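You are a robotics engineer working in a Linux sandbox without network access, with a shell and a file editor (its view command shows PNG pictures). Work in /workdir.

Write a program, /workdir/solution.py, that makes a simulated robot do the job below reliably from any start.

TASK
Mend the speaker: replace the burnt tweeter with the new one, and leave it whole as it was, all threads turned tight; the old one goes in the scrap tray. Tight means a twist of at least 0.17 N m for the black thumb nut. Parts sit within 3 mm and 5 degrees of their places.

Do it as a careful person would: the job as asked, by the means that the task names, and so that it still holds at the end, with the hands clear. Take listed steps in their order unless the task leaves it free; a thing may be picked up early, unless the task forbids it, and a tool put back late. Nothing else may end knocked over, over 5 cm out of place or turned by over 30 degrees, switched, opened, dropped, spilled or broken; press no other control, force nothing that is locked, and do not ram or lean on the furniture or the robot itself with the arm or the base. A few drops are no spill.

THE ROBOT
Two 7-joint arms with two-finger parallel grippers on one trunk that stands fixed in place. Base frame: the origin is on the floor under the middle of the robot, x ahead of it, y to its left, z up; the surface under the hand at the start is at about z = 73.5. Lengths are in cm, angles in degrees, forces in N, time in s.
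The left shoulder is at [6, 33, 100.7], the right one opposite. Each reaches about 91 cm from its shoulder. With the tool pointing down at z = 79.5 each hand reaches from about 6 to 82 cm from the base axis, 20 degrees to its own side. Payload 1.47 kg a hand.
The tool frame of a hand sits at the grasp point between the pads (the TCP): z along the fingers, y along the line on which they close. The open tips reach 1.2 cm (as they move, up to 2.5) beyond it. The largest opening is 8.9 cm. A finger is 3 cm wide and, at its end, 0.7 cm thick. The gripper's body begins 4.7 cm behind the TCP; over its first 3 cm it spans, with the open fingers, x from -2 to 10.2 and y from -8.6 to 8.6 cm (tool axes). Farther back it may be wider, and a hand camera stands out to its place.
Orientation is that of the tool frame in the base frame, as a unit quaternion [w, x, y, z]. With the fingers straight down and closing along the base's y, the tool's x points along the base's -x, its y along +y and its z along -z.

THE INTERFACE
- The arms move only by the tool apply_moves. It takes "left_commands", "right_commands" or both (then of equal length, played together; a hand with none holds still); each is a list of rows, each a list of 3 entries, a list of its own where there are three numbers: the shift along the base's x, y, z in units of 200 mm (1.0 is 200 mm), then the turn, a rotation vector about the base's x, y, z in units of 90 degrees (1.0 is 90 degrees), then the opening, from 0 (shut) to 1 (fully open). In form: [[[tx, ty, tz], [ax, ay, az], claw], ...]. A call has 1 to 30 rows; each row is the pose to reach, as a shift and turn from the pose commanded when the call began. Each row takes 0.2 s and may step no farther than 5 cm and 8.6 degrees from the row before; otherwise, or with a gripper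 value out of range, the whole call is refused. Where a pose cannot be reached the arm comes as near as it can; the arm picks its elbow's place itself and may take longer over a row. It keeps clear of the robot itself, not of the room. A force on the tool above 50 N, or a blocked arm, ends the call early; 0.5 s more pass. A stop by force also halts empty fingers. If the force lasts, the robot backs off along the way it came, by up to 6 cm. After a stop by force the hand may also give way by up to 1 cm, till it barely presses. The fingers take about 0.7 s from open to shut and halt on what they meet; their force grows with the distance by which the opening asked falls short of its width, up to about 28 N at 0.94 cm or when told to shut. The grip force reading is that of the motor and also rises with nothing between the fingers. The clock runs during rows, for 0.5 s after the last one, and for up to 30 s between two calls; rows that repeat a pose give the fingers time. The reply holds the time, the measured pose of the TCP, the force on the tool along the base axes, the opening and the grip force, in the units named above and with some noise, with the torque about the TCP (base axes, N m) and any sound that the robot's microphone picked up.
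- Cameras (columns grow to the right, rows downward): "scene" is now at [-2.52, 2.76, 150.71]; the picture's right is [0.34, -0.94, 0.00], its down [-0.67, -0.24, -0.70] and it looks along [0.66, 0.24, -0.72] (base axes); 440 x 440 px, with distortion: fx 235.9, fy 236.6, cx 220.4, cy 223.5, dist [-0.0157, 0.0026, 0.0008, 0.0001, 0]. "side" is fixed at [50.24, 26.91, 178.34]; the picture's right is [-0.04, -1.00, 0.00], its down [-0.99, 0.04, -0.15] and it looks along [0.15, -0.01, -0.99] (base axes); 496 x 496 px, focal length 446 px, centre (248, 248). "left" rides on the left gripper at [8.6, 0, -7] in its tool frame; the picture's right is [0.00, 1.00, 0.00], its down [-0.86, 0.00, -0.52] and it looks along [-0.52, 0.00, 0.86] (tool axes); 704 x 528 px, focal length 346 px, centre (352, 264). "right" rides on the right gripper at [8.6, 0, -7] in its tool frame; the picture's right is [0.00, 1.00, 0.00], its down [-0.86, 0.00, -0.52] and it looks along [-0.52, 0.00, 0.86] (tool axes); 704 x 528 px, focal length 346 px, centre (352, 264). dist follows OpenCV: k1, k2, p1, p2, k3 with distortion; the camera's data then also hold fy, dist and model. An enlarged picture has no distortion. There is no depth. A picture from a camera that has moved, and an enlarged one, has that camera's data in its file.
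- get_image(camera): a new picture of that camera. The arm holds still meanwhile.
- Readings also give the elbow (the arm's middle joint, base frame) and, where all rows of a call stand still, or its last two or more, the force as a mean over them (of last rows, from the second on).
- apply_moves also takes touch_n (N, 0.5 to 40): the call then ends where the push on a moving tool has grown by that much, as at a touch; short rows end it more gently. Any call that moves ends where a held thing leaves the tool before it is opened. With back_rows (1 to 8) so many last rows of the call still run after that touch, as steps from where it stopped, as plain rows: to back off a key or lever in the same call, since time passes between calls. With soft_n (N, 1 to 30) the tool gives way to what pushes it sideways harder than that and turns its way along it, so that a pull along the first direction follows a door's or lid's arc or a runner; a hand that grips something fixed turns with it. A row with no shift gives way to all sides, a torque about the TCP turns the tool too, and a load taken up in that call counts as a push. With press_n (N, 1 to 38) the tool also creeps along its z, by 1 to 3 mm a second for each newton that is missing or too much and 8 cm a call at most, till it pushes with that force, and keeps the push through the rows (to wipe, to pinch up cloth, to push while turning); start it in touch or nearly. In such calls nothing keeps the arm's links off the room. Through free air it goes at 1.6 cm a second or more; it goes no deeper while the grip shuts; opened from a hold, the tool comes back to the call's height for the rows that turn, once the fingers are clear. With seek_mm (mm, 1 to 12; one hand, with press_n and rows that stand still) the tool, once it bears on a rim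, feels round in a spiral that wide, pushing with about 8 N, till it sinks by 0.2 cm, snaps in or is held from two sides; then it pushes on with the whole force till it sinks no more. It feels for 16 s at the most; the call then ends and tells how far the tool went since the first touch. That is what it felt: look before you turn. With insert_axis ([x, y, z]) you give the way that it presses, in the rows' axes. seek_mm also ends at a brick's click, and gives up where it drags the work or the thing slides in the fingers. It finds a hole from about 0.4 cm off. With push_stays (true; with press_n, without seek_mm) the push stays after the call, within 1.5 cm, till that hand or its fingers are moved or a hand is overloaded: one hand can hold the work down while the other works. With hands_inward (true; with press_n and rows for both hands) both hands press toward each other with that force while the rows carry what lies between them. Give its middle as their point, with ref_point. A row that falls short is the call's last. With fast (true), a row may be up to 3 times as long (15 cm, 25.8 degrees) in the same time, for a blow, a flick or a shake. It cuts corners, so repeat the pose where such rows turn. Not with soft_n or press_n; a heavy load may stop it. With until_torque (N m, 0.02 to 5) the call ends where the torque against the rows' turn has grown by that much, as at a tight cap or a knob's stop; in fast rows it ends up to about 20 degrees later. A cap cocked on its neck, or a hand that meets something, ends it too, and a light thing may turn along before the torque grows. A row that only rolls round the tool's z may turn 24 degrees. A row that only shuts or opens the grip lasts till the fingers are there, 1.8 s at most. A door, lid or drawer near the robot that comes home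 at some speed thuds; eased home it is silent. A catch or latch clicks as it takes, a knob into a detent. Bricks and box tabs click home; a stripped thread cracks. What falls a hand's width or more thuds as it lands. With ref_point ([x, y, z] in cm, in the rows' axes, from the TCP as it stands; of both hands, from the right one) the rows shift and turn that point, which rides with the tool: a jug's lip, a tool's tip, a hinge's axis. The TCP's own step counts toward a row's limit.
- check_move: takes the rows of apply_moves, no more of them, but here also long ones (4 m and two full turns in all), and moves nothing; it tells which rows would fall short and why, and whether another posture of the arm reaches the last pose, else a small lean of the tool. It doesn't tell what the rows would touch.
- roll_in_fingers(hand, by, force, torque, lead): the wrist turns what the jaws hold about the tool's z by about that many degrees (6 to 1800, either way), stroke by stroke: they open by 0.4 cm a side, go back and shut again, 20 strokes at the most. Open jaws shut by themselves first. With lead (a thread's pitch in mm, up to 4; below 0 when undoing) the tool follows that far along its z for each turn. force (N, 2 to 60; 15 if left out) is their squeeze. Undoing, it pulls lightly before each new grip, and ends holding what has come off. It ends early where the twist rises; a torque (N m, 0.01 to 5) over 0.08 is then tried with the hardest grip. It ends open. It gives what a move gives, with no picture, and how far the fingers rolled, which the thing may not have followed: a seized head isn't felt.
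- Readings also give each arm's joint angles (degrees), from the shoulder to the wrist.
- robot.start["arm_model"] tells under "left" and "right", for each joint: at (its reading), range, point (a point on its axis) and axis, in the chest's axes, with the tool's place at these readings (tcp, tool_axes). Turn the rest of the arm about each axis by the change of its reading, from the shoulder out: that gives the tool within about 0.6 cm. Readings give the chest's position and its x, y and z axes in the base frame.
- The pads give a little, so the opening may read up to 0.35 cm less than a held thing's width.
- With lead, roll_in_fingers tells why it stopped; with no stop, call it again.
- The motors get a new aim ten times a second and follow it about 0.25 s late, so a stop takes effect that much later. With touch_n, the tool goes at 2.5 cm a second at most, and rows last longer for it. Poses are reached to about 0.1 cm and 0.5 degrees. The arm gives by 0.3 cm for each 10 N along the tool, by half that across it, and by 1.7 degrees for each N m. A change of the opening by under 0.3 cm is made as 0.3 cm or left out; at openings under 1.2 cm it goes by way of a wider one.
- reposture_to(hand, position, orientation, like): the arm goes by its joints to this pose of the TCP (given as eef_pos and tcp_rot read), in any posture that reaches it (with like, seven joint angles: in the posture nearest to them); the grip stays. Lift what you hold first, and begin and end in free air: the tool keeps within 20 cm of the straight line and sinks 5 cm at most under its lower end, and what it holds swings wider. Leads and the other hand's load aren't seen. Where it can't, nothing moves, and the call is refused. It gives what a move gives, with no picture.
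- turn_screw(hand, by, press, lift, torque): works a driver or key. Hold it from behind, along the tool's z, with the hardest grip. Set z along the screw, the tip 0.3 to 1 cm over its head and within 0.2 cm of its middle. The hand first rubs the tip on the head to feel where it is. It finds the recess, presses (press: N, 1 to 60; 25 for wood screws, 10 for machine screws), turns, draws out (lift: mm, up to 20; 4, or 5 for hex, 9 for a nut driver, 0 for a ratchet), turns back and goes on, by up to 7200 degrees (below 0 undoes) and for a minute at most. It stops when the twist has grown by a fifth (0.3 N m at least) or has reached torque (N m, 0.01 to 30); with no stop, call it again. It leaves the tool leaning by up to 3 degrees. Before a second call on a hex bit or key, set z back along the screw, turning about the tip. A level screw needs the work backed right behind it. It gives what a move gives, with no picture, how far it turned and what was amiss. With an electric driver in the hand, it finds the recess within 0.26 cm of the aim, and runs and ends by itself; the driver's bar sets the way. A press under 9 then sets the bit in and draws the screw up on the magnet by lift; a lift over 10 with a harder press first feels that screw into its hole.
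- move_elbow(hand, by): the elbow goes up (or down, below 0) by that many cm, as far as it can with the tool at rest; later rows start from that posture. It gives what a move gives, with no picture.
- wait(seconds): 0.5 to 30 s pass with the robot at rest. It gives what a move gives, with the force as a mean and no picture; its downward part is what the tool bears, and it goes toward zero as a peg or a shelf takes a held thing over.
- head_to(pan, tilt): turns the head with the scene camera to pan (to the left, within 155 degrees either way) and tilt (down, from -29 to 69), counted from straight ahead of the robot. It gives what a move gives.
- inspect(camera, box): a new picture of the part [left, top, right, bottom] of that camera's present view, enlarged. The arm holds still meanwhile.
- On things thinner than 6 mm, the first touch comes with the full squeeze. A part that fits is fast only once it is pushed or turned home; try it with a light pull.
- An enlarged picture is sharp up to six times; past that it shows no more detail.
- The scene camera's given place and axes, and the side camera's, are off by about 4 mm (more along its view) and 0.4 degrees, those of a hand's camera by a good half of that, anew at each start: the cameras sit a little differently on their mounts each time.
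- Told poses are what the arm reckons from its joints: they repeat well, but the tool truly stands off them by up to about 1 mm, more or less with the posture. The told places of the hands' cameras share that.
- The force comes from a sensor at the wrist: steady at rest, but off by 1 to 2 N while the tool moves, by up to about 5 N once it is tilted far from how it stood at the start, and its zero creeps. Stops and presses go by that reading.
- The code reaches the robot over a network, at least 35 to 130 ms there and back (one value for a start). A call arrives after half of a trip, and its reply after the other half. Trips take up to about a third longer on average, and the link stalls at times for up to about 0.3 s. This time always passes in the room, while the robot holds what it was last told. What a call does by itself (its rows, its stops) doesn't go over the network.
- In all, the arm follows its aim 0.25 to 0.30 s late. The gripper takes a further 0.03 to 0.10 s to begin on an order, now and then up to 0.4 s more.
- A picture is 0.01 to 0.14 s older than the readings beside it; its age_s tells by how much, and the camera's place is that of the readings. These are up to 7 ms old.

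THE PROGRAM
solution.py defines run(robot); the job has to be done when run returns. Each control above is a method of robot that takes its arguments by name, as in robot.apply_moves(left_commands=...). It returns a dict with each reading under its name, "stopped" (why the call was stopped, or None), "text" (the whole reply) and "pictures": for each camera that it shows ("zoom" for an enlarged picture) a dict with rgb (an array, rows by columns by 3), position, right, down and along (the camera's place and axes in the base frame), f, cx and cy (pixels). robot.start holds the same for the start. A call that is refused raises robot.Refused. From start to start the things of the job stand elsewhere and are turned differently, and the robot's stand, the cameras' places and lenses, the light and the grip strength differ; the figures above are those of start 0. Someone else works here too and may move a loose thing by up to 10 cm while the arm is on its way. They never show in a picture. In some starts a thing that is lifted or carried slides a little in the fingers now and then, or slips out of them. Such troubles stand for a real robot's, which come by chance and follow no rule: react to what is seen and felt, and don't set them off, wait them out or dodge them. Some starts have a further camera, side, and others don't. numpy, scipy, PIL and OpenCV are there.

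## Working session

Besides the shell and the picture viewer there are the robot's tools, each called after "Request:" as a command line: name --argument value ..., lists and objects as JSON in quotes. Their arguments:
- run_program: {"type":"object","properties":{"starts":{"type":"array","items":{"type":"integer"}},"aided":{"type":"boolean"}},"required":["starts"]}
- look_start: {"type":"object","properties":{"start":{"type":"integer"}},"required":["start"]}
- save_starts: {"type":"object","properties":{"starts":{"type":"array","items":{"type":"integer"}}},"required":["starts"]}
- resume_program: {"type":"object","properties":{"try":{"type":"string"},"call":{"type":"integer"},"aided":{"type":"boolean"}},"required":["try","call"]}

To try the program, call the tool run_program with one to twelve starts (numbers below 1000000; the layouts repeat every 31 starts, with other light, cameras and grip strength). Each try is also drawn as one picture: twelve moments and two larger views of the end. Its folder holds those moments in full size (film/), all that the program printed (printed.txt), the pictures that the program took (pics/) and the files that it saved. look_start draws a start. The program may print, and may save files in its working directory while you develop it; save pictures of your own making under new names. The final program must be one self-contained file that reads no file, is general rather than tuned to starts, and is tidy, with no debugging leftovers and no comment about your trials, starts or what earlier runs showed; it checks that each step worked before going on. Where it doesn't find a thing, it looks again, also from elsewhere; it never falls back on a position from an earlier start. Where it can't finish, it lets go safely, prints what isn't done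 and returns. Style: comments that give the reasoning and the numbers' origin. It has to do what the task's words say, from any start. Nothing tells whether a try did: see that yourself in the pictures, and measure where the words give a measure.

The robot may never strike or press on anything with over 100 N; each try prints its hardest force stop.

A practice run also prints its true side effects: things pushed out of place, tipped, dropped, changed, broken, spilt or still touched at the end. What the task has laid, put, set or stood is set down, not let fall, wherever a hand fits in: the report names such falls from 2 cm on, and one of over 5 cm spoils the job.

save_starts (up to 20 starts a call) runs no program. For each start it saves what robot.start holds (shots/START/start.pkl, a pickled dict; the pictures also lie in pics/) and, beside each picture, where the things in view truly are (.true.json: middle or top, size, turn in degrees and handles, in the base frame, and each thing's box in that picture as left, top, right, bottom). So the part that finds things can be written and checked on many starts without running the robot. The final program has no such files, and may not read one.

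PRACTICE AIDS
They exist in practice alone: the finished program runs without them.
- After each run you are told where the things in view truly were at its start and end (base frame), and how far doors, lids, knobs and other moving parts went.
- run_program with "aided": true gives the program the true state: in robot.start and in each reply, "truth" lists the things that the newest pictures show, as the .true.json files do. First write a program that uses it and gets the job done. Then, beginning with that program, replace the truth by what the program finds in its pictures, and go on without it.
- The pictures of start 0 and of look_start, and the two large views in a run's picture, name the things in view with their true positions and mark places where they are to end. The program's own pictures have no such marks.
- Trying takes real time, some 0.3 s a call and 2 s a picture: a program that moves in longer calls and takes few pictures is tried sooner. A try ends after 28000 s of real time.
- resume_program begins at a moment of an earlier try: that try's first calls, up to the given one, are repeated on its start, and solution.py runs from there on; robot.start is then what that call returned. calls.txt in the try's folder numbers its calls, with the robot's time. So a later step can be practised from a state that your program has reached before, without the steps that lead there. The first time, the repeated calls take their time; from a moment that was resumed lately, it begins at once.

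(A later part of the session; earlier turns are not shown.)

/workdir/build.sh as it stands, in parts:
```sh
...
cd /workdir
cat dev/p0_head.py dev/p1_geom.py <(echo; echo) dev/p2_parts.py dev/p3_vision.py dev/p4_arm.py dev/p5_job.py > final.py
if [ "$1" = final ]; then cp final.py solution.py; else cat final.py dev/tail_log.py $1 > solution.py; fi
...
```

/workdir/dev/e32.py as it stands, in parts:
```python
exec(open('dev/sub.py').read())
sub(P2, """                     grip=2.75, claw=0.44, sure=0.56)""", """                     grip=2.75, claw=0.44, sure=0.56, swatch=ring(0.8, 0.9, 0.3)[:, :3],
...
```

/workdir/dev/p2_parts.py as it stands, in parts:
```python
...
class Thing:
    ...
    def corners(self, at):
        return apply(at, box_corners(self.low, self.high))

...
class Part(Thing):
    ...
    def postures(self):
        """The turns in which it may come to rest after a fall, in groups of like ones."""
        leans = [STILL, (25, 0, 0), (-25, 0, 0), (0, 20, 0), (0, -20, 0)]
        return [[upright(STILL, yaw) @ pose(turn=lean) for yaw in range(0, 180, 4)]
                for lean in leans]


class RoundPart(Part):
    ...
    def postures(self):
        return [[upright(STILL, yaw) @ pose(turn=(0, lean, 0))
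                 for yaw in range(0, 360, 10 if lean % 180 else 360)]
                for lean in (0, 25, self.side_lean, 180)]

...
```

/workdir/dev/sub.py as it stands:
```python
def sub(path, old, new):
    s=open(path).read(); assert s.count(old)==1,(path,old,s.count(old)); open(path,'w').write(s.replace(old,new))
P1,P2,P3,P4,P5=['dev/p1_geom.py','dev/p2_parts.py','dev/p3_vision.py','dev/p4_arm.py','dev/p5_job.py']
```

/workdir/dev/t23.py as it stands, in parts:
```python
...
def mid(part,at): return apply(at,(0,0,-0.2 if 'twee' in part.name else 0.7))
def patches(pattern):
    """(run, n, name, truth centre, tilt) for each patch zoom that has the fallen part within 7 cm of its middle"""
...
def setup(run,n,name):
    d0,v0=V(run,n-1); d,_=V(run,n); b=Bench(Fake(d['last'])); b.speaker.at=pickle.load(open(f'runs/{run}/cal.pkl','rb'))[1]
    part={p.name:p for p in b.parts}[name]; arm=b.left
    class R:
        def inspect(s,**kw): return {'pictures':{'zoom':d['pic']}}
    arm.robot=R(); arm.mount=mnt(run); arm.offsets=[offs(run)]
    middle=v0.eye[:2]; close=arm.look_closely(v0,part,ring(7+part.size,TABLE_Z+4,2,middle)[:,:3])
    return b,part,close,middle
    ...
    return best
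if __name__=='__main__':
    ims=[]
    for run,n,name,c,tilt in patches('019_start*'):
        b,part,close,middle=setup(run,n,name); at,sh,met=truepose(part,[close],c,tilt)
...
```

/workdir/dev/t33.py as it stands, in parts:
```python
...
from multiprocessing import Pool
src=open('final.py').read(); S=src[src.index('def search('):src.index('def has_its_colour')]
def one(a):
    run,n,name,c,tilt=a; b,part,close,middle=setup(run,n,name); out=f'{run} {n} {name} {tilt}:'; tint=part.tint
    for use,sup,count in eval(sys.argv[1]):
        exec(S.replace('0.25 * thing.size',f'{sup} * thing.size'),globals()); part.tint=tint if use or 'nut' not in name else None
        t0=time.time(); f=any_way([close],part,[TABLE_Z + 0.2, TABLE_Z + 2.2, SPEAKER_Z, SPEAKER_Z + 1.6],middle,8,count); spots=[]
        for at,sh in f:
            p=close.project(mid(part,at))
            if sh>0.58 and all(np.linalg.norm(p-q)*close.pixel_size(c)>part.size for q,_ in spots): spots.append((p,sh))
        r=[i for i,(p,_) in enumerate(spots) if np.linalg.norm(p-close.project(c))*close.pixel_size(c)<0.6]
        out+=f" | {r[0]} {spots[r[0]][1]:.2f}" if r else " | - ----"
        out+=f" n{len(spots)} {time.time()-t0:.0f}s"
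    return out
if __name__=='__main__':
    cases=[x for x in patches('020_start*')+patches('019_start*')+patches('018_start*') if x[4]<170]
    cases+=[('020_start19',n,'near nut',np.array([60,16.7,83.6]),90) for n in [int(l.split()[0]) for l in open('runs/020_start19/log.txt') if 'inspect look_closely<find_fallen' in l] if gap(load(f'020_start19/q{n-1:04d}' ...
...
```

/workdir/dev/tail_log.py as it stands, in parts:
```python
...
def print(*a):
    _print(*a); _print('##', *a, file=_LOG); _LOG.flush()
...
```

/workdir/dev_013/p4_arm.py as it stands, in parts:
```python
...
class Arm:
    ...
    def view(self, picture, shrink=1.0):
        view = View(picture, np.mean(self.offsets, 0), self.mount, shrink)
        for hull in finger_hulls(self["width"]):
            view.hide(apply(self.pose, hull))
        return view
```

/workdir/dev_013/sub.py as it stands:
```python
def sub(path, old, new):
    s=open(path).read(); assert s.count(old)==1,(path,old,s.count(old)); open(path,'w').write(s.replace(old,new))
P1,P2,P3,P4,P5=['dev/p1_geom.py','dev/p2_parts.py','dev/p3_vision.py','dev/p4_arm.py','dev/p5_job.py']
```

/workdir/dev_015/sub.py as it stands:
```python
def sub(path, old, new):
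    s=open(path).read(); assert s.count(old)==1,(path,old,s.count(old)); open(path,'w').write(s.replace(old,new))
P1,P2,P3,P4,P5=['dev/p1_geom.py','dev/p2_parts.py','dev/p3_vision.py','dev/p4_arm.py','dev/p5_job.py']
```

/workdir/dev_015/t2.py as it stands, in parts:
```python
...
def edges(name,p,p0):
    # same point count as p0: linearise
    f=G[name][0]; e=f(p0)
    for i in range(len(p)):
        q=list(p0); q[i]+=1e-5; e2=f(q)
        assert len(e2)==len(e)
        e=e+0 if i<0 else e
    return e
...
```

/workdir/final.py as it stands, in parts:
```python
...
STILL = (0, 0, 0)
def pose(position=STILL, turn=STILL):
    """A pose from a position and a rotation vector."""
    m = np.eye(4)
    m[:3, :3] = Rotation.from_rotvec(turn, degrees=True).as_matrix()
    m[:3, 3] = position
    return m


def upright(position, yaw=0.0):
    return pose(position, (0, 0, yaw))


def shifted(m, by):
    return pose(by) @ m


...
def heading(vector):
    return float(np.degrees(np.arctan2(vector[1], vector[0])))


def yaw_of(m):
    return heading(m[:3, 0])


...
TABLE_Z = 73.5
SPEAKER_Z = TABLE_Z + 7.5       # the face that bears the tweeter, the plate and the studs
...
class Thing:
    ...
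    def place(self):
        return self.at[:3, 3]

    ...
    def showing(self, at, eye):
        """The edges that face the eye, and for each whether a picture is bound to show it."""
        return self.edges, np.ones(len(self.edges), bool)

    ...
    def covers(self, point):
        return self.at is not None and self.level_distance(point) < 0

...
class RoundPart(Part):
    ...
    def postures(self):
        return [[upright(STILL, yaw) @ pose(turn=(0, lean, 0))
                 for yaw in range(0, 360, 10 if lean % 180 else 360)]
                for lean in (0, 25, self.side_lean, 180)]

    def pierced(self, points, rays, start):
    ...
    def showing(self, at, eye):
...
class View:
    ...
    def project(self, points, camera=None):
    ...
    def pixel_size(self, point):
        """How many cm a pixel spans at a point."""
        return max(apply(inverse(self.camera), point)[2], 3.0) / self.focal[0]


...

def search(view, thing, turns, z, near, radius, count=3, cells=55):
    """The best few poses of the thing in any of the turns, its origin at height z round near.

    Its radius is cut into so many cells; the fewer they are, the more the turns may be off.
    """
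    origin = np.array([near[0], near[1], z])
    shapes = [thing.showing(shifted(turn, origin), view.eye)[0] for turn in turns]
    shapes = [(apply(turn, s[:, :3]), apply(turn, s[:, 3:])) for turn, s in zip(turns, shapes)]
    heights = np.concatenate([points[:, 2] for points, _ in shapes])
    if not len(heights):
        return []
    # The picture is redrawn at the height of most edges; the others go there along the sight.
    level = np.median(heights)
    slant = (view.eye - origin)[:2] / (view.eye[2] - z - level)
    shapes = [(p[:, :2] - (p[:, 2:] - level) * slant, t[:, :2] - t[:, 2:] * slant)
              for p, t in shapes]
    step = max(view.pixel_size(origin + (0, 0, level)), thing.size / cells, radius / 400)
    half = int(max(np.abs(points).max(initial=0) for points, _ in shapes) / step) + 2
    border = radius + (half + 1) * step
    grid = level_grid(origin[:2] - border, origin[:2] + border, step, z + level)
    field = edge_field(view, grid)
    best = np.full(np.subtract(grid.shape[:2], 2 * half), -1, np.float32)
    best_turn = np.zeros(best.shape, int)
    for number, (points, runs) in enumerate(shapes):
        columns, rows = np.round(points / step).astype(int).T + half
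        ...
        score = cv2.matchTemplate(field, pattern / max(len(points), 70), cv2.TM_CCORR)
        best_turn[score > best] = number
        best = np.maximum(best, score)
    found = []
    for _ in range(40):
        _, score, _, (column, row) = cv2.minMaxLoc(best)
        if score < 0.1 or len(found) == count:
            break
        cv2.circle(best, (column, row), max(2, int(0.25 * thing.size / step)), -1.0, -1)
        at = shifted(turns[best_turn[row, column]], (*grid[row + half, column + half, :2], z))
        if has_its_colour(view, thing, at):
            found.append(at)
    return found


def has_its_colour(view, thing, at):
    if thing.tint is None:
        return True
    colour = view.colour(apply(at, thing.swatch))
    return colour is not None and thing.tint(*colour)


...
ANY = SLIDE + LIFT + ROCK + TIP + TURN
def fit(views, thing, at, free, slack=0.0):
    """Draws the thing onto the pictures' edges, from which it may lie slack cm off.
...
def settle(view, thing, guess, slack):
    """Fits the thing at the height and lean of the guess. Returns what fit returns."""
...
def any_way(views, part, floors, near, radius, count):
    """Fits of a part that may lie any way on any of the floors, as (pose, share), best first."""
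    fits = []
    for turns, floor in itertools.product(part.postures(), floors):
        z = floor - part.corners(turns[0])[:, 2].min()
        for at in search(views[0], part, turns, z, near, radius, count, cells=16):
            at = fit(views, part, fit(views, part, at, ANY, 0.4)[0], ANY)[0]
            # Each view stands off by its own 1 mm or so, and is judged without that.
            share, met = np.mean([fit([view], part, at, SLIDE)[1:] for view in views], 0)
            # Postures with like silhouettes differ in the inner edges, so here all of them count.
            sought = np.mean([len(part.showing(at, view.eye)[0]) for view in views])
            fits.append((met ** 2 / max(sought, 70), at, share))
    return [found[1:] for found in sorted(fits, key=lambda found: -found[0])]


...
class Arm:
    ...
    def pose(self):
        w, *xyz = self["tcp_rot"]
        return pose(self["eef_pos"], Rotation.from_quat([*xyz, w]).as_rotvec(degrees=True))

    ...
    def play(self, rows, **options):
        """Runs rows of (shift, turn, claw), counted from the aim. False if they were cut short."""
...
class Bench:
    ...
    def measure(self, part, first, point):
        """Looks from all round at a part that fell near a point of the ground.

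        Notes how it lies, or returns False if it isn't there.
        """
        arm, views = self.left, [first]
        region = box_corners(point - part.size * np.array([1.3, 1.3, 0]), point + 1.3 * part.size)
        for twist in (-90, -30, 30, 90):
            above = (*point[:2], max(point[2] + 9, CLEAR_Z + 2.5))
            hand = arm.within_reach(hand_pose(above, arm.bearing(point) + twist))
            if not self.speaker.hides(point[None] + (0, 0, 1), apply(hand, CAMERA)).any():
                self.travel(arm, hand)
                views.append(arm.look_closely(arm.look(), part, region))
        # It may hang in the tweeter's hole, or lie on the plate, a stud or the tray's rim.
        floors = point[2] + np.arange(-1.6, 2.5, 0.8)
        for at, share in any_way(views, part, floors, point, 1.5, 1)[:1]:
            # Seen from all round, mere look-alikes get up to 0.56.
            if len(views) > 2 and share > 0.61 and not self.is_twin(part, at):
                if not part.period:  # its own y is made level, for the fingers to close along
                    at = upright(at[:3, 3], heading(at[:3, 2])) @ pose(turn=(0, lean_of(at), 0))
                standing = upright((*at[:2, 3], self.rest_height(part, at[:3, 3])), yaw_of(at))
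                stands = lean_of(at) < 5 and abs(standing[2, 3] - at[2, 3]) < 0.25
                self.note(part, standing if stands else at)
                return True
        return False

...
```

```bash
cd /workdir && cat > dev/t34.py <<'EOF'
exec(open("dev/t23.py").read().rsplit("\nif __name__",1)[0])
run='020_start19'; c=np.array([60.1,15.95,83.6])
for n in (75,264,451):
  b,part,close,middle=setup(run,n,'near nut'); print(n,middle); part.tint=None
  b.speaker.at=upright((64.83,15.13,81),5.4)
  for middle in [np.array([60.31,15.17]),np.array([60.33,15.2]),np.array([60.28,15.22])]:
    for floor in (81,82.6):
        turns=part.postures()[2]; z=floor-part.corners(turns[0])[:,2].min(); o=[]
        for at in search(close,part,turns,z,middle,8,4,cells=16):
            a2=fit([close],part,fit([close],part,at,ANY,0.4)[0],ANY)
            o.append((np.round(mid(part,at),1).tolist(),round(heading(at[:3,2])),round(float(a2[1]),2)))
        print('  ',middle,floor,o)
EOF
OMP_NUM_THREADS=1 timeout 570 python dev/t34.py
```

```text
75 [60.289 15.32 ]
   [60.31 15.17] 81 [([64.9, 12.9, 82.2], 90, 0.31), ([65.3, 12.9, 82.2], 100, 0.34), ([64.9, 9.2, 82.2], 100, 0.4), ([65.6, 12.9, 82.2], 100, 0.35)]
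   [60.31 15.17] 82.6 [([65.2, 13.1, 83.8], 100, 0.36), ([64.6, 13.0, 83.8], 90, 0.3), ([64.9, 13.0, 83.8], 100, 0.38), ([64.3, 13.0, 83.8], 90, 0.32)]
   [60.33 15.2 ] 81 [([58.5, 13.0, 82.2], -170, 0.73), ([58.4, 13.7, 82.2], 180, 0.77), ([64.9, 12.8, 82.2], 90, 0.31), ([64.7, 9.2, 82.2], 100, 0.49)]
   [60.33 15.2 ] 82.6 [([64.9, 13.0, 83.8], 100, 0.32), ([65.2, 13.1, 83.8], 100, 0.35), ([53.0, 11.5, 83.8], 0, 0.34), ([65.5, 13.1, 83.8], 100, 0.33)]
   [60.28 15.22] 81 [([58.5, 13.0, 82.2], -170, 0.73), ([64.9, 12.8, 82.2], 90, 0.31), ([64.8, 9.2, 82.2], 100, 0.4), ([65.1, 12.8, 82.2], 100, 0.36)]
   [60.28 15.22] 82.6 [([53.0, 11.6, 83.8], 0, 0.35), ([65.0, 13.1, 83.8], 100, 0.39), ([64.6, 13.1, 83.8], 90, 0.37), ([58.0, 15.3, 83.8], 0, 0.6)]
264 [60.289 15.409]
   [60.31 15.17] 81 [([65.4, 12.9, 82.2], 100, 0.37), ([64.9, 12.9, 82.2], 90, 0.31), ([64.8, 9.2, 82.2], 100, 0.23), ([65.7, 12.9, 82.2], 100, 0.39)]
   [60.31 15.17] 82.6 [([65.1, 13.1, 83.8], 100, 0.33), ([64.6, 13.0, 83.8], 90, 0.32), ([64.9, 13.1, 83.8], 90, 0.33), ([64.2, 13.0, 83.8], 90, 0.32)]
   [60.33 15.2 ] 81 [([65.3, 12.9, 82.2], 100, 0.38), ([64.7, 9.2, 82.2], 100, 0.41), ([64.9, 12.9, 82.2], 90, 0.26), ([65.6, 13.0, 82.2], 100, 0.41)]
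   [60.33 15.2 ] 82.6 [([65.1, 13.1, 83.8], 100, 0.37), ([64.6, 13.0, 83.8], 90, 0.34), ([64.8, 13.0, 83.8], 100, 0.37), ([64.2, 13.0, 83.8], 90, 0.34)]
   [60.28 15.22] 81 [([64.8, 9.2, 82.2], 100, 0.39), ([65.4, 12.9, 82.2], 100, 0.35), ([64.9, 12.8, 82.2], 90, 0.35), ([65.1, 12.8, 82.2], 100, 0.33)]
   [60.28 15.22] 82.6 [([65.0, 13.1, 83.8], 100, 0.35), ([64.6, 13.1, 83.8], 90, 0.35), ([65.3, 13.1, 83.8], 100, 0.34), ([64.3, 13.0, 83.8], 90, 0.35)]
451 [60.26 15.36]
   [60.31 15.17] 81 [([65.3, 12.9, 82.2], 100, 0.35), ([64.6, 9.2, 82.2], 100, 0.47), ([65.0, 12.9, 82.2], 90, 0.29), ([64.9, 9.2, 82.2], 100, 0.51)]
   [60.31 15.17] 82.6 [([65.0, 13.1, 83.8], 100, 0.39), ([64.6, 13.1, 83.8], 90, 0.35), ([65.3, 13.2, 83.8], 100, 0.38), ([64.9, 13.0, 83.8], 90, 0.37)]
   [60.33 15.2 ] 81 [([65.3, 12.9, 82.2], 100, 0.36), ([64.9, 12.9, 82.2], 90, 0.33), ([64.6, 9.2, 82.2], 100, 0.48), ([65.2, 9.3, 82.2], 100, 0.36)]
   [60.33 15.2 ] 82.6 [([65.1, 13.1, 83.8], 100, 0.34), ([64.5, 13.0, 83.8], 90, 0.36), ([64.8, 13.0, 83.8], 100, 0.37), ([64.7, 9.4, 83.8], 90, 0.44)]
   [60.28 15.22] 81 [([58.5, 13.0, 82.2], -170, 0.66), ([58.3, 14.0, 82.2], 180, 0.7), ([65.4, 12.9, 82.2], 100, 0.33), ([65.1, 12.8, 82.2], 100, 0.39)]
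   [60.28 15.22] 82.6 [([64.9, 13.1, 83.8], 100, 0.41), ([64.5, 13.1, 83.8], 90, 0.28), ([65.2, 13.1, 83.8], 100, 0.36), ([65.6, 13.1, 83.8], 100, 0.29)]
```

```bash
cd /workdir && cat > dev/t35.py <<'EOF'
exec(open("dev/t23.py").read().rsplit("\nif __name__",1)[0])
from multiprocessing import Pool
src=open('final.py').read(); S=src[src.index('def search('):src.index('def has_its_colour')]
def one(a):
    run,n,name,c,tilt=a; b,part,close,middle0=setup(run,n,name); out=f'{run} {n} {name} {tilt}:'; tint=part.tint
    P=part.postures()[2]; part.postures=lambda:[P]
    fl=[TABLE_Z + 0.2, TABLE_Z + 2.2] if c[2]<79 else [SPEAKER_Z, SPEAKER_Z + 1.6]
    for sil,sup,count in eval(sys.argv[1]):
        s=S.replace('0.25 * thing.size',f'{sup} * thing.size')
        if sil: s=s.replace("view.eye)[0] for turn in turns]","view.eye) for turn in turns]; shapes=[e[k] for e,k in shapes]")
        exec(s,globals()); out+=' |'
        for j in range(4):
            middle=middle0+np.random.default_rng(j).uniform(-.3,.3,2)
            f=any_way([close],part,fl,middle,8,count)
            r=[sh for at,sh in f if np.linalg.norm(close.project(mid(part,at))-close.project(c))*close.pixel_size(c)<0.8]
            out+=f" {max(r):.2f}" if r else " ----"
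    return out
if __name__=='__main__':
    cases=[x for x in patches('020_start*')+patches('019_start*')+patches('018_start*') if 60<x[4]<170]
    cases+=[('020_start19',n,'near nut',np.array([60,16.7,83.6]),90) for n in (264,451)]
    with Pool(2) as p:
        for o in p.imap(one,cases): print(o,flush=True)
EOF
OMP_NUM_THREADS=1 timeout 570 python dev/t35.py '[(0,.25,4),(0,1,4),(1,.25,4),(1,1,4)]'
```

```text
020_start12 141 far nut 90: | 0.88 0.88 0.88 0.88 | 0.88 0.88 0.88 0.88 | 0.88 0.88 0.88 0.88 | 0.88 0.88 0.88 0.88
020_start12 322 burnt tweeter 68: | 0.74 0.74 0.74 0.74 | 0.74 0.74 0.74 0.74 | 0.74 0.74 0.74 0.74 | 0.74 0.74 0.74 0.74
020_start19 75 near nut 90: | ---- ---- ---- ---- | ---- ---- ---- ---- | ---- 0.90 0.90 0.89 | 0.90 0.90 0.90 0.90
020_start6 209 new tweeter 68: | 0.70 0.70 0.70 0.70 | 0.70 0.70 0.70 0.70 | 0.70 0.70 0.70 0.70 | 0.70 0.70 0.70 0.70
020_start6 440 far nut 90: | 0.81 ---- 0.81 ---- | 0.81 0.81 0.81 ---- | 0.81 0.81 0.81 ---- | 0.81 0.81 0.81 0.74
020_start7 197 far nut 90: | 0.91 0.90 0.91 0.90 | 0.91 0.90 0.91 0.90 | 0.91 0.90 0.91 0.90 | 0.91 0.90 0.91 0.90
019_start12 252 burnt tweeter 68: | 0.74 0.75 0.74 0.74 | 0.74 0.75 0.74 0.74 | 0.74 0.75 0.74 0.74 | 0.74 0.75 0.74 0.74
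019_start4 179 far nut 90: | 0.95 0.96 0.96 0.96 | 0.95 0.96 0.96 0.96 | 0.96 0.96 0.96 0.96 | 0.96 0.96 0.96 0.96
019_start4 369 burnt tweeter 68: | 0.85 0.86 0.86 0.86 | 0.85 0.86 0.86 0.86 | 0.85 0.86 0.86 0.86 | 0.85 0.86 0.86 0.86
019_start6 209 new tweeter 68: | 0.68 0.68 0.67 0.66 | 0.68 0.68 0.67 0.66 | 0.68 0.68 0.67 0.66 | 0.68 0.68 0.67 0.66
019_start6 476 near nut 90: | ---- 0.65 ---- ---- | ---- 0.65 0.83 ---- | ---- 0.65 ---- ---- | ---- 0.65 ---- ----
019_start7 197 far nut 90: | 0.92 0.92 0.92 0.92 | 0.92 0.92 0.92 0.92 | 0.92 0.92 0.92 0.92 | 0.92 0.92 0.92 0.92
018_start0 85 near nut 90: | 0.86 0.86 0.86 0.86 | 0.86 0.86 0.86 0.86 | 0.86 0.86 0.87 0.86 | 0.86 0.86 0.86 0.86
020_start19 264 near nut 90: | ---- ---- ---- ---- | 0.87 0.88 0.88 0.88 | 0.87 0.88 0.87 0.87 | 0.87 0.88 0.88 0.87
020_start19 451 near nut 90: | ---- ---- ---- ---- | ---- 0.89 ---- ---- | 0.89 0.89 ---- 0.88 | 0.89 0.89 0.88 0.88
```

```bash
cd /workdir && cat > dev/e33.py <<'EOF'
exec(open('dev/sub.py').read())
sub(P3, '''def search(view, thing, turns, z, near, radius, count=3, cells=55):
    """The best few poses of the thing in any of the turns, its origin at height z round near.

    Its radius is cut into so many cells; the fewer they are, the more the turns may be off.
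    """
    origin = np.array([near[0], near[1], z])
    shapes = [thing.showing(shifted(turn, origin), view.eye)[0] for turn in turns]
''', '''def search(view, thing, turns, z, near, radius, count=3, coarse=False):
    """The best few poses of the thing in any of the turns, its origin at height z round near.

    A coarse search goes by the plainest edges alone and has larger cells, so the turns may be
    farther off. Its finds lie well apart, so that one straight edge doesn't yield them all.
    """
    origin = np.array([near[0], near[1], z])
    cell, apart = thing.size * np.array([1 / 16, 1] if coarse else [1 / 55, 1 / 4])
    shapes = [thing.showing(shifted(turn, origin), view.eye) for turn in turns]
    shapes = [edges[bound] if coarse else edges for edges, bound in shapes]
''')
sub(P3, "thing.size / cells, radius / 400)", "cell, radius / 400)")
sub(P3, "max(2, int(0.25 * thing.size / step))", "max(2, int(apart / step))")
sub(P3, "count, cells=16)", "count, coarse=True)")
EOF
python dev/e33.py && ./build.sh dev/x_slip.py && sed -i 's/^src=open.*//; s/exec(S.replace.*globals()); //' dev/t33.py && OMP_NUM_THREADS=1 timeout 570 python dev/t33.py '[(1,.25,4)]'; awk 'length>100' final.py
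```

```text
1686 solution.py
020_start12 141 far nut 90: | 0 0.74 n1 17s
020_start12 322 burnt tweeter 68: | 0 0.74 n1 14s
020_start19 75 near nut 90: | 0 0.90 n2 9s
020_start6 209 new tweeter 68: | 0 0.70 n1 6s
020_start6 440 far nut 90: | 0 0.76 n2 16s
020_start7 197 far nut 90: | 1 0.90 n2 18s
020_start7 287 face plate 25: | 0 0.98 n1 13s
020_start9 293 face plate 27: | 0 1.00 n1 14s
019_start12 252 burnt tweeter 68: | 0 0.74 n1 14s
019_start2 255 face plate 29: | 0 0.98 n1 16s
019_start4 179 far nut 90: | 0 0.96 n1 20s
019_start4 344 burnt tweeter 23: | 0 0.88 n1 10s
019_start4 369 burnt tweeter 68: | 0 0.85 n2 17s
019_start6 209 new tweeter 68: | 0 0.68 n1 8s
019_start6 476 near nut 90: | 0 0.83 n2 12s
019_start7 197 far nut 90: | 1 0.76 n2 22s
018_start0 85 near nut 90: | 0 0.85 n1 18s
018_start1 211 new tweeter 27: | 0 0.65 n1 5s
018_start10 203 new tweeter 23: | 0 0.97 n1 3s
018_start10 275 far nut 18: | 0 0.90 n5 9s
018_start4 252 burnt tweeter 23: | 0 0.92 n2 9s
020_start19 264 near nut 90: | 0 0.88 n3 10s
020_start19 451 near nut 90: | 0 0.89 n3 11s
020_start19 619 near nut 90: | 0 0.92 n2 9s
"""Mends the speaker: takes off the nuts and the face plate, swaps the tweeters, puts it together."""
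                fits.append(settle(view, thing, upright((*thing.place[:2], z), yaw_of(thing.at)), 0))
                point = np.array([*at[:2, 3], SPEAKER_Z if self.speaker.covers(at[:3, 3]) else TABLE_Z])
            # Best is a hold in which the part is upright when the hand is, so that it needs no other.
        for twist, along, height in ((0, -11, 13), (-90, -4, 12), (0, 3, 15), (90, 0, 12), (0, 0, 8)):
        return self.left.play([((0, 0, lead * turn), (0, 0, turn), claw) for turn in turns], **options)
        """Puts the held part home, and sees that it is well within the task's 3 mm and 5 degrees."""
```

```bash
cd /workdir && sed -n '531,1300p' runs/020_start6/log.txt | grep -v "get_image\|move<travel<measure\|inspect\|unfold<\|see speaker" | cut -c1-190 | awk '/Done: screw the far/{exit} {print}' | grep -v "any_way 1" | head -70
```

```text
    measure far nut True [57.93 34.16 74.92] 179.7 TRUE [([66.0, 56.5, 74.2], 65.0, 0), ([57.9, 34.1, 74.2], 161.0, 180)]
420 t791.9 set_claw<approach<pick_up<pick_up<fetch l [57.88, 34.18, 87.79] f91.1 l0.3 F [0.3, 1.2, -0.1] T 0.0 w 3.96 g 0.0
421 t793.1 move<travel<approach<pick_up l [57.89, 35.64, 87.94] f91.2 l10.1 F [0.3, 1.3, -0.2] T 0.0 w 3.96 g 0.0
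422 t794.3 move<travel<approach<pick_up l [57.86, 35.63, 82.09] f91.1 l10.2 F [0.4, 1.3, -0.3] T 0.0 w 3.96 g 0.1
423 t795.3 move<close_on<pick_up<pick_up l [57.91, 35.08, 79.2] f91.0 l9.7 F [0.2, 1.3, -0.1] T 0.0 w 3.96 g 0.0
424 t797.5 close_on<pick_up<pick_up<fetch l [57.96, 34.5, 76.22] f91.0 l9.7 F [0.2, 1.1, -0.1] T 0.0 w 3.96 g 0.0
425 t798.7 set_claw<close_on<pick_up<pick_up<fetch l [57.95, 34.5, 76.22] f91.0 l9.7 F [0.1, 1.1, -0.1] T 0.01 w 2.36 g 27.4
426 t800.7 pick_up<pick_up<fetch<start_nut l [57.91, 34.47, 78.85] f91.0 l9.7 F [0.2, 1.5, -0.2] T 0.0 w 2.36 g 27.7
427 t802.4 move<travel<set_aside<fetch l [57.96, 34.54, 88.09] f91.0 l9.7 F [0.5, 1.2, -0.5] T -0.02 w 2.36 g 28.2
428 t807.9 move<travel<set_aside<fetch l [54.83, 33.93, 87.85] f1.1 l60.1 F [0.2, 1.2, -0.2] T -0.14 w 2.36 g 28.1
429 t808.9 move<travel<set_aside<fetch l [54.93, 33.96, 85.05] f1.3 l60.1 F [0.1, 1.1, -0.3] T -0.14 w 2.36 g 27.6
    held [-0.15 -0.02  1.32] [0.17 0.   0.98] [0.86, 0.85, 0.87]
    see scrap tray 13 True [65.89 44.36 73.5 ] -0.0 [0.98, 0.98, 0.49, 0.48]  TRUE [([66.0, 44.5, 74.7], -90.0, 0)]
432 t810.8 move<lower<set_down<set_aside l [54.92, 33.97, 85.04] f1.2 l60.0 F [0.3, 1.2, -0.3] T -0.14 w 2.36 g 27.9
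433 t814.4 lower<set_down<set_aside<fetch l [54.94, 33.92, 78.21] f1.1 l60.2 F [0.1, 1.2, -0.2] T -0.15 w 2.36 g 27.7
434 t818.5 lower<set_down<set_aside<fetch l [54.98, 33.94, 76.04] f1.3 l60.1 F [0.4, 1.4, 0.5] T -0.15 w 2.36 g 28.0 stopped in row 18 (left hand): the force on the tool changed by as much a
435 t819.5 set_claw<release<set_down<set_aside<fetch l [54.98, 33.94, 76.03] f1.1 l60.1 F [0.2, 1.1, -0.1] T -0.14 w 3.96 g 0.0
436 t820.9 move<rise<set_down<set_aside l [54.96, 33.92, 81.01] f1.1 l60.1 F [0.1, 1.2, -0.4] T -0.15 w 3.96 g 0.0
    any_way 5 [([57.4, 34.0, 74.7], 89, 0.56), ([56.0, 33.8, 73.5], 13, 0.44), ([56.2, 33.6, 74.8], 167, 0.46), ([55.9, 33.4, 73.9], 23, 0.43)]
    measure far nut False [56.   34.   75.26] 0.0 TRUE [([66.0, 56.5, 74.2], 65.0, 0), ([56.3, 34.0, 74.7], 91.0, 90)]
    any_way 5 [([62.9, 25.6, 80.5], 89, 0.23), ([62.8, 24.8, 81.4], 95, 0.24), ([61.6, 24.0, 79.9], 31, 0.24), ([64.9, 25.1, 80.2], 6, 0.26)]
    measure far nut False [56.   34.   75.26] 0.0 TRUE [([66.0, 56.5, 74.2], 65.0, 0), ([56.3, 34.0, 74.7], 91.0, 90)]
    any_way 5 [([62.9, 24.8, 81.5], 90, 0.25), ([62.7, 25.2, 82.3], 101, 0.25), ([62.6, 27.7, 80.5], 89, 0.21), ([64.8, 28.0, 80.3], 6, 0.27)]
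    measure far nut False [56.   34.   75.26] 0.0 TRUE [([66.0, 56.5, 74.2], 65.0, 0), ([56.3, 34.0, 74.7], 91.0, 90)]
    any_way 5 [([60.2, 40.4, 73.8], 91, 0.36), ([60.2, 40.5, 74.8], 89, 0.36), ([59.5, 39.5, 73.4], 174, 0.36), ([60.2, 40.0, 73.3], 92, 0.31)]
    measure far nut False [56.   34.   75.26] 0.0 TRUE [([66.0, 56.5, 74.2], 65.0, 0), ([56.3, 34.0, 74.7], 91.0, 90)]
    any_way 2 [([61.6, 25.1, 76.5], 94, 0.4), ([62.5, 24.6, 74.9], 47, 0.38), ([62.8, 24.5, 76.4], 17, 0.4), ([62.8, 25.4, 77.4], 175, 0.4)]
    measure far nut False [56.   34.   75.26] 0.0 TRUE [([66.0, 56.5, 74.2], 65.0, 0), ([56.3, 34.0, 74.7], 91.0, 90)]
    any_way 2 [([64.3, 22.6, 76.7], 97, 0.56), ([63.4, 22.3, 73.2], 77, 0.45), ([64.6, 22.8, 75.1], 91, 0.4), ([63.0, 22.5, 75.6], 34, 0.4)]
    measure far nut False [56.   34.   75.26] 0.0 TRUE [([66.0, 56.5, 74.2], 65.0, 0), ([56.3, 34.0, 74.7], 91.0, 90)]
    any_way 3 [([64.0, 27.3, 75.8], 96, 0.37), ([63.8, 27.3, 76.3], 90, 0.29), ([61.9, 28.1, 73.6], 95, 0.3), ([62.5, 27.1, 76.4], 16, 0.31)]
    measure far nut False [56.   34.   75.26] 0.0 TRUE [([66.0, 56.5, 74.2], 65.0, 0), ([56.3, 34.0, 74.7], 91.0, 90)]
    any_way 5 [([70.5, 27.8, 82.6], 165, 0.47), ([70.4, 28.0, 83.1], 162, 0.44), ([70.6, 27.1, 80.8], 23, 0.4), ([71.0, 27.8, 80.0], 25, 0.38)]
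    measure far nut False [56.   34.   75.26] 0.0 TRUE [([66.0, 56.5, 74.2], 65.0, 0), ([56.3, 34.0, 74.7], 91.0, 90)]
    any_way 5 [([62.9, 27.9, 83.6], 92, 0.26), ([62.7, 25.1, 80.3], 87, 0.33), ([62.8, 27.8, 83.2], 90, 0.27), ([62.6, 27.6, 82.3], 90, 0.25)]
    measure far nut False [56.   34.   75.26] 0.0 TRUE [([66.0, 56.5, 74.2], 65.0, 0), ([56.3, 34.0, 74.7], 91.0, 90)]
    any_way 5 [([73.0, 40.8, 75.4], 97, 0.34), ([71.9, 40.2, 73.2], 33, 0.35), ([73.1, 40.9, 74.7], 96, 0.31), ([71.3, 40.1, 73.5], 18, 0.33)]
    measure far nut False [56.   34.   75.26] 0.0 TRUE [([66.0, 56.5, 74.2], 65.0, 0), ([56.3, 34.0, 74.7], 91.0, 90)]
    any_way 5 [([37.0, 27.3, 75.8], 7, 0.17), ([36.9, 27.6, 74.9], 28, 0.15), ([36.5, 26.7, 74.4], 5, 0.16), ([37.0, 27.8, 75.5], 29, 0.15)]
    measure far nut False [56.   34.   75.26] 0.0 TRUE [([66.0, 56.5, 74.2], 65.0, 0), ([56.3, 34.0, 74.7], 91.0, 90)]
    any_way 5 [([59.3, 46.0, 75.2], 91, 0.37), ([59.5, 46.0, 76.1], 91, 0.33), ([60.2, 44.6, 74.8], 91, 0.33), ([59.8, 44.6, 73.0], 84, 0.31)]
    measure far nut False [56.   34.   75.26] 0.0 TRUE [([66.0, 56.5, 74.2], 65.0, 0), ([56.3, 34.0, 74.7], 91.0, 90)]
    any_way 5 [([60.4, 48.2, 73.2], 81, 0.41), ([60.6, 48.0, 74.0], 83, 0.38), ([59.3, 47.9, 74.8], 91, 0.36), ([59.4, 47.8, 75.3], 89, 0.34)]
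    measure far nut False [56.   34.   75.26] 0.0 TRUE [([66.0, 56.5, 74.2], 65.0, 0), ([56.3, 34.0, 74.7], 91.0, 90)]
    any_way 5 [([58.7, 47.7, 73.4], 96, 0.42), ([58.9, 47.7, 73.9], 94, 0.38), ([59.3, 47.7, 75.5], 94, 0.33), ([59.1, 47.8, 74.6], 88, 0.36)]
    measure far nut False [56.   34.   75.26] 0.0 TRUE [([66.0, 56.5, 74.2], 65.0, 0), ([56.3, 34.0, 74.7], 91.0, 90)]
    any_way 5 [([70.7, 27.3, 82.6], 166, 0.49), ([70.2, 27.3, 81.2], 16, 0.48), ([70.1, 27.0, 83.9], 168, 0.4), ([70.8, 27.9, 80.7], 18, 0.41)]
    measure far nut False [56.   34.   75.26] 0.0 TRUE [([66.0, 56.5, 74.2], 65.0, 0), ([56.3, 34.0, 74.7], 91.0, 90)]
    see far nut 25.6 False [0.86, 0.86, 0.81, 0.81] [0.55] TRUE [([66.0, 56.5, 74.2], 65.0, 0), ([56.3, 34.0, 74.7], 91.0, 90)]
    see far nut 25.6 False [0.81, 0.77, 0.76, 0.72] [0.76] TRUE [([66.0, 56.5, 74.2], 65.0, 0), ([56.3, 34.0, 74.7], 91.0, 90)]
    see far nut 25.6 False [0.57, 0.54, 0.51, 0.49] [0.3] TRUE [([66.0, 56.5, 74.2], 65.0, 0), ([56.3, 34.0, 74.7], 91.0, 90)]
    see far nut 41.6 False [0.77, 0.76, 0.74, 0.59] [0.28] TRUE [([66.0, 56.5, 74.2], 65.0, 0), ([56.3, 34.0, 74.7], 91.0, 90)]
    see far nut 33.6 False [0.88, 0.8, 0.69, 0.53] [0.37] TRUE [([66.0, 56.5, 74.2], 65.0, 0), ([56.3, 34.0, 74.7], 91.0, 90)]
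    see far nut 32.0 False [0.61, 0.55, 0.5, 0.44] [0.31] TRUE [([66.0, 56.5, 74.2], 65.0, 0), ([56.3, 34.0, 74.7], 91.0, 90)]
    see far nut 35.2 False [0.53, 0.52, 0.51, 0.49] [0.18] TRUE [([66.0, 56.5, 74.2], 65.0, 0), ([56.3, 34.0, 74.7], 91.0, 90)]
    see far nut 25.6 False [0.46, 0.45, 0.44, 0.43] [0.35] TRUE [([66.0, 56.5, 74.2], 65.0, 0), ([56.3, 34.0, 74.7], 91.0, 90)]
    see far nut 28.8 False [0.57, 0.43, 0.39, 0.38] [0.31] TRUE [([66.0, 56.5, 74.2], 65.0, 0), ([56.3, 34.0, 74.7], 91.0, 90)]
## Trouble: the far nut is nowhere to be seen.
    any_way 5 [([55.6, 34.0, 74.7], 89, 0.73), ([55.5, 34.0, 74.2], 94, 0.58), ([55.6, 34.0, 75.2], 91, 0.56), ([56.3, 33.6, 74.9], 170, 0.46)]
    measure far nut True [55.61 33.97 74.7 ] 88.9 TRUE [([66.0, 56.5, 74.2], 65.0, 0), ([56.3, 34.0, 74.7], 91.0, 90)]
686 t1443.4 set_claw<approach<pick_up<pick_up<fetch l [55.55, 33.92, 87.83] f91.0 l0.1 F [0.2, 1.5, 0.1] T 0.0 w 3.96 g 0.0
687 t1447.0 move<travel<approach<pick_up l [56.28, 36.09, 88.33] f0.7 l15.1 F [0.1, 1.5, 0.1] T -0.01 w 3.96 g 0.1
688 t1448.2 move<travel<approach<pick_up l [56.23, 36.06, 82.47] f0.7 l15.1 F [0.0, 1.6, 0.0] T 0.0 w 3.96 g 0.0
689 t1449.2 move<close_on<pick_up<pick_up l [56.23, 35.3, 79.54] f0.7 l15.1 F [0.2, 1.6, 0.1] T 0.01 w 3.96 g 0.0
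690 t1451.2 close_on<pick_up<pick_up<fetch l [56.33, 34.52, 76.74] f0.7 l15.1 F [0.0, 1.6, 0.2] T 0.0 w 3.96 g 0.1
691 t1452.2 set_claw<close_on<pick_up<pick_up<fetch l [56.32, 34.52, 76.75] f0.7 l15.1 F [0.0, 1.7, 0.2] T -0.01 w 2.4 g 27.8
692 t1454.1 pick_up<pick_up<fetch<start_nut l [56.3, 34.43, 79.28] f0.7 l15.1 F [0.1, 1.7, -0.2] T -0.01 w 2.4 g 28.1
693 t1455.8 move<travel<set_aside<fetch l [56.28, 34.51, 88.84] f0.7 l15.1 F [-0.3, 1.4, -0.1] T 0.0 w 2.4 g 27.9
694 t1459.5 move<travel<set_aside<fetch l [54.48, 34.01, 87.94] f1.7 l59.9 F [-0.4, 2.1, 0.2] T -0.25 w 2.4 g 27.6 elbow [19.4, 43.39, 125.21] [-52.9, 28.2, 57.3, 158.8, 15.7, -58.7, -27.6]
695 t1460.5 move<travel<set_aside<fetch l [54.58, 33.95, 85.05] f1.8 l59.9 F [0.2, 1.5, 0.1] T -0.2 w 2.4 g 27.6 elbow [22.52, 45.1, 122.31] [-47.7, 36.5, 51.2, 156.8, 13.8, -64.7, -30.8]
```

```bash
cd /workdir && cat > dev/e34.py <<'EOF'
exec(open('dev/sub.py').read())
sub(P2, '''        return [[upright(STILL, yaw) @ pose(turn=(0, lean, 0))
                 for yaw in range(0, 360, 10 if lean % 180 else 360)]
                for lean in (0, 25, self.side_lean, 180)]
''', '''        # On its side it looks much the same end for end, so each way gets a group of its own.
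        yaws = np.arange(0, 360, 10)
        groups = [(0, [0]), (180, [0]), (25, yaws),
                  (self.side_lean, yaws[:18]), (self.side_lean, yaws[18:])]
        return [[upright(STILL, yaw) @ pose(turn=(0, lean, 0)) for yaw in some]
                for lean, some in groups]
''')
open('dev/p0_head.py','w').write('"""Mends the speaker: takes off the nuts and the face plate, swaps the tweeters, closes it again.\n\nEvery part is found by fitting its edges to the pictures of a hand camera. Each step checks its\nown result, and after a setback begins anew from what is then seen.\n"""\n')
sub(P5, "# Seen from all round, mere look-alikes get up to 0.56.", "# From all round, a mere look-alike fits with about half of its edges at best.")
sub(P5, """                fits.append(settle(view, thing, upright((*thing.place[:2], z), yaw_of(thing.at)), 0))
""", """                unmoved = upright((*thing.place[:2], z), yaw_of(thing.at))
                fits.append(settle(view, thing, unmoved, 0))
""")
sub(P5, """                point = np.array([*at[:2, 3], SPEAKER_Z if self.speaker.covers(at[:3, 3]) else TABLE_Z])
                if (share > 0.58 and -2.5 < part.corners(at)[:, 2].min() - point[2] < 3.5
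""", """                ground = SPEAKER_Z if self.speaker.covers(at[:3, 3]) else TABLE_Z
                point = np.array([*at[:2, 3], ground])
                if (share > 0.58 and -2.5 < part.corners(at)[:, 2].min() - ground < 3.5
""")
sub(P5, "# Best is a hold in which the part is upright when the hand is, so that it needs no other.", "# Best is a hold that has the part upright when the hand is, as it needs no other.")
sub(P5, """        for twist, along, height in ((0, -11, 13), (-90, -4, 12), (0, 3, 15), (90, 0, 12), (0, 0, 8)):
""", """        spots = [(0, -11, 13), (-90, -4, 12), (0, 3, 15), (90, 0, 12), (0, 0, 8)]
        for twist, along, height in spots:
""")
sub(P5, """        return self.left.play([((0, 0, lead * turn), (0, 0, turn), claw) for turn in turns], **options)
""", """        rows = [((0, 0, lead * turn), (0, 0, turn), claw) for turn in turns]
        return self.left.play(rows, **options)
""")
sub(P5, "Puts the held part home, and sees that it is well within the task's 3 mm and 5 degrees.", "Puts the held part home, and sees that it is within the task's 3 mm and 5 degrees.")
EOF
python dev/e34.py && ./build.sh && awk 'length>100' final.py; python -m pyflakes final.py 2>&1 | head; head -12 final.py
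```

```text
1671 solution.py
python3.13: No module named pyflakes
"""Mends the speaker: takes off the nuts and the face plate, swaps the tweeters, closes it again.

Every part is found by fitting its edges to the pictures of a hand camera. Each step checks its
own result, and after a setback begins anew from what is then seen.
"""
import contextlib
import itertools

import cv2
import numpy as np
from scipy.optimize import least_squares
from scipy.spatial.transform import Rotation
```

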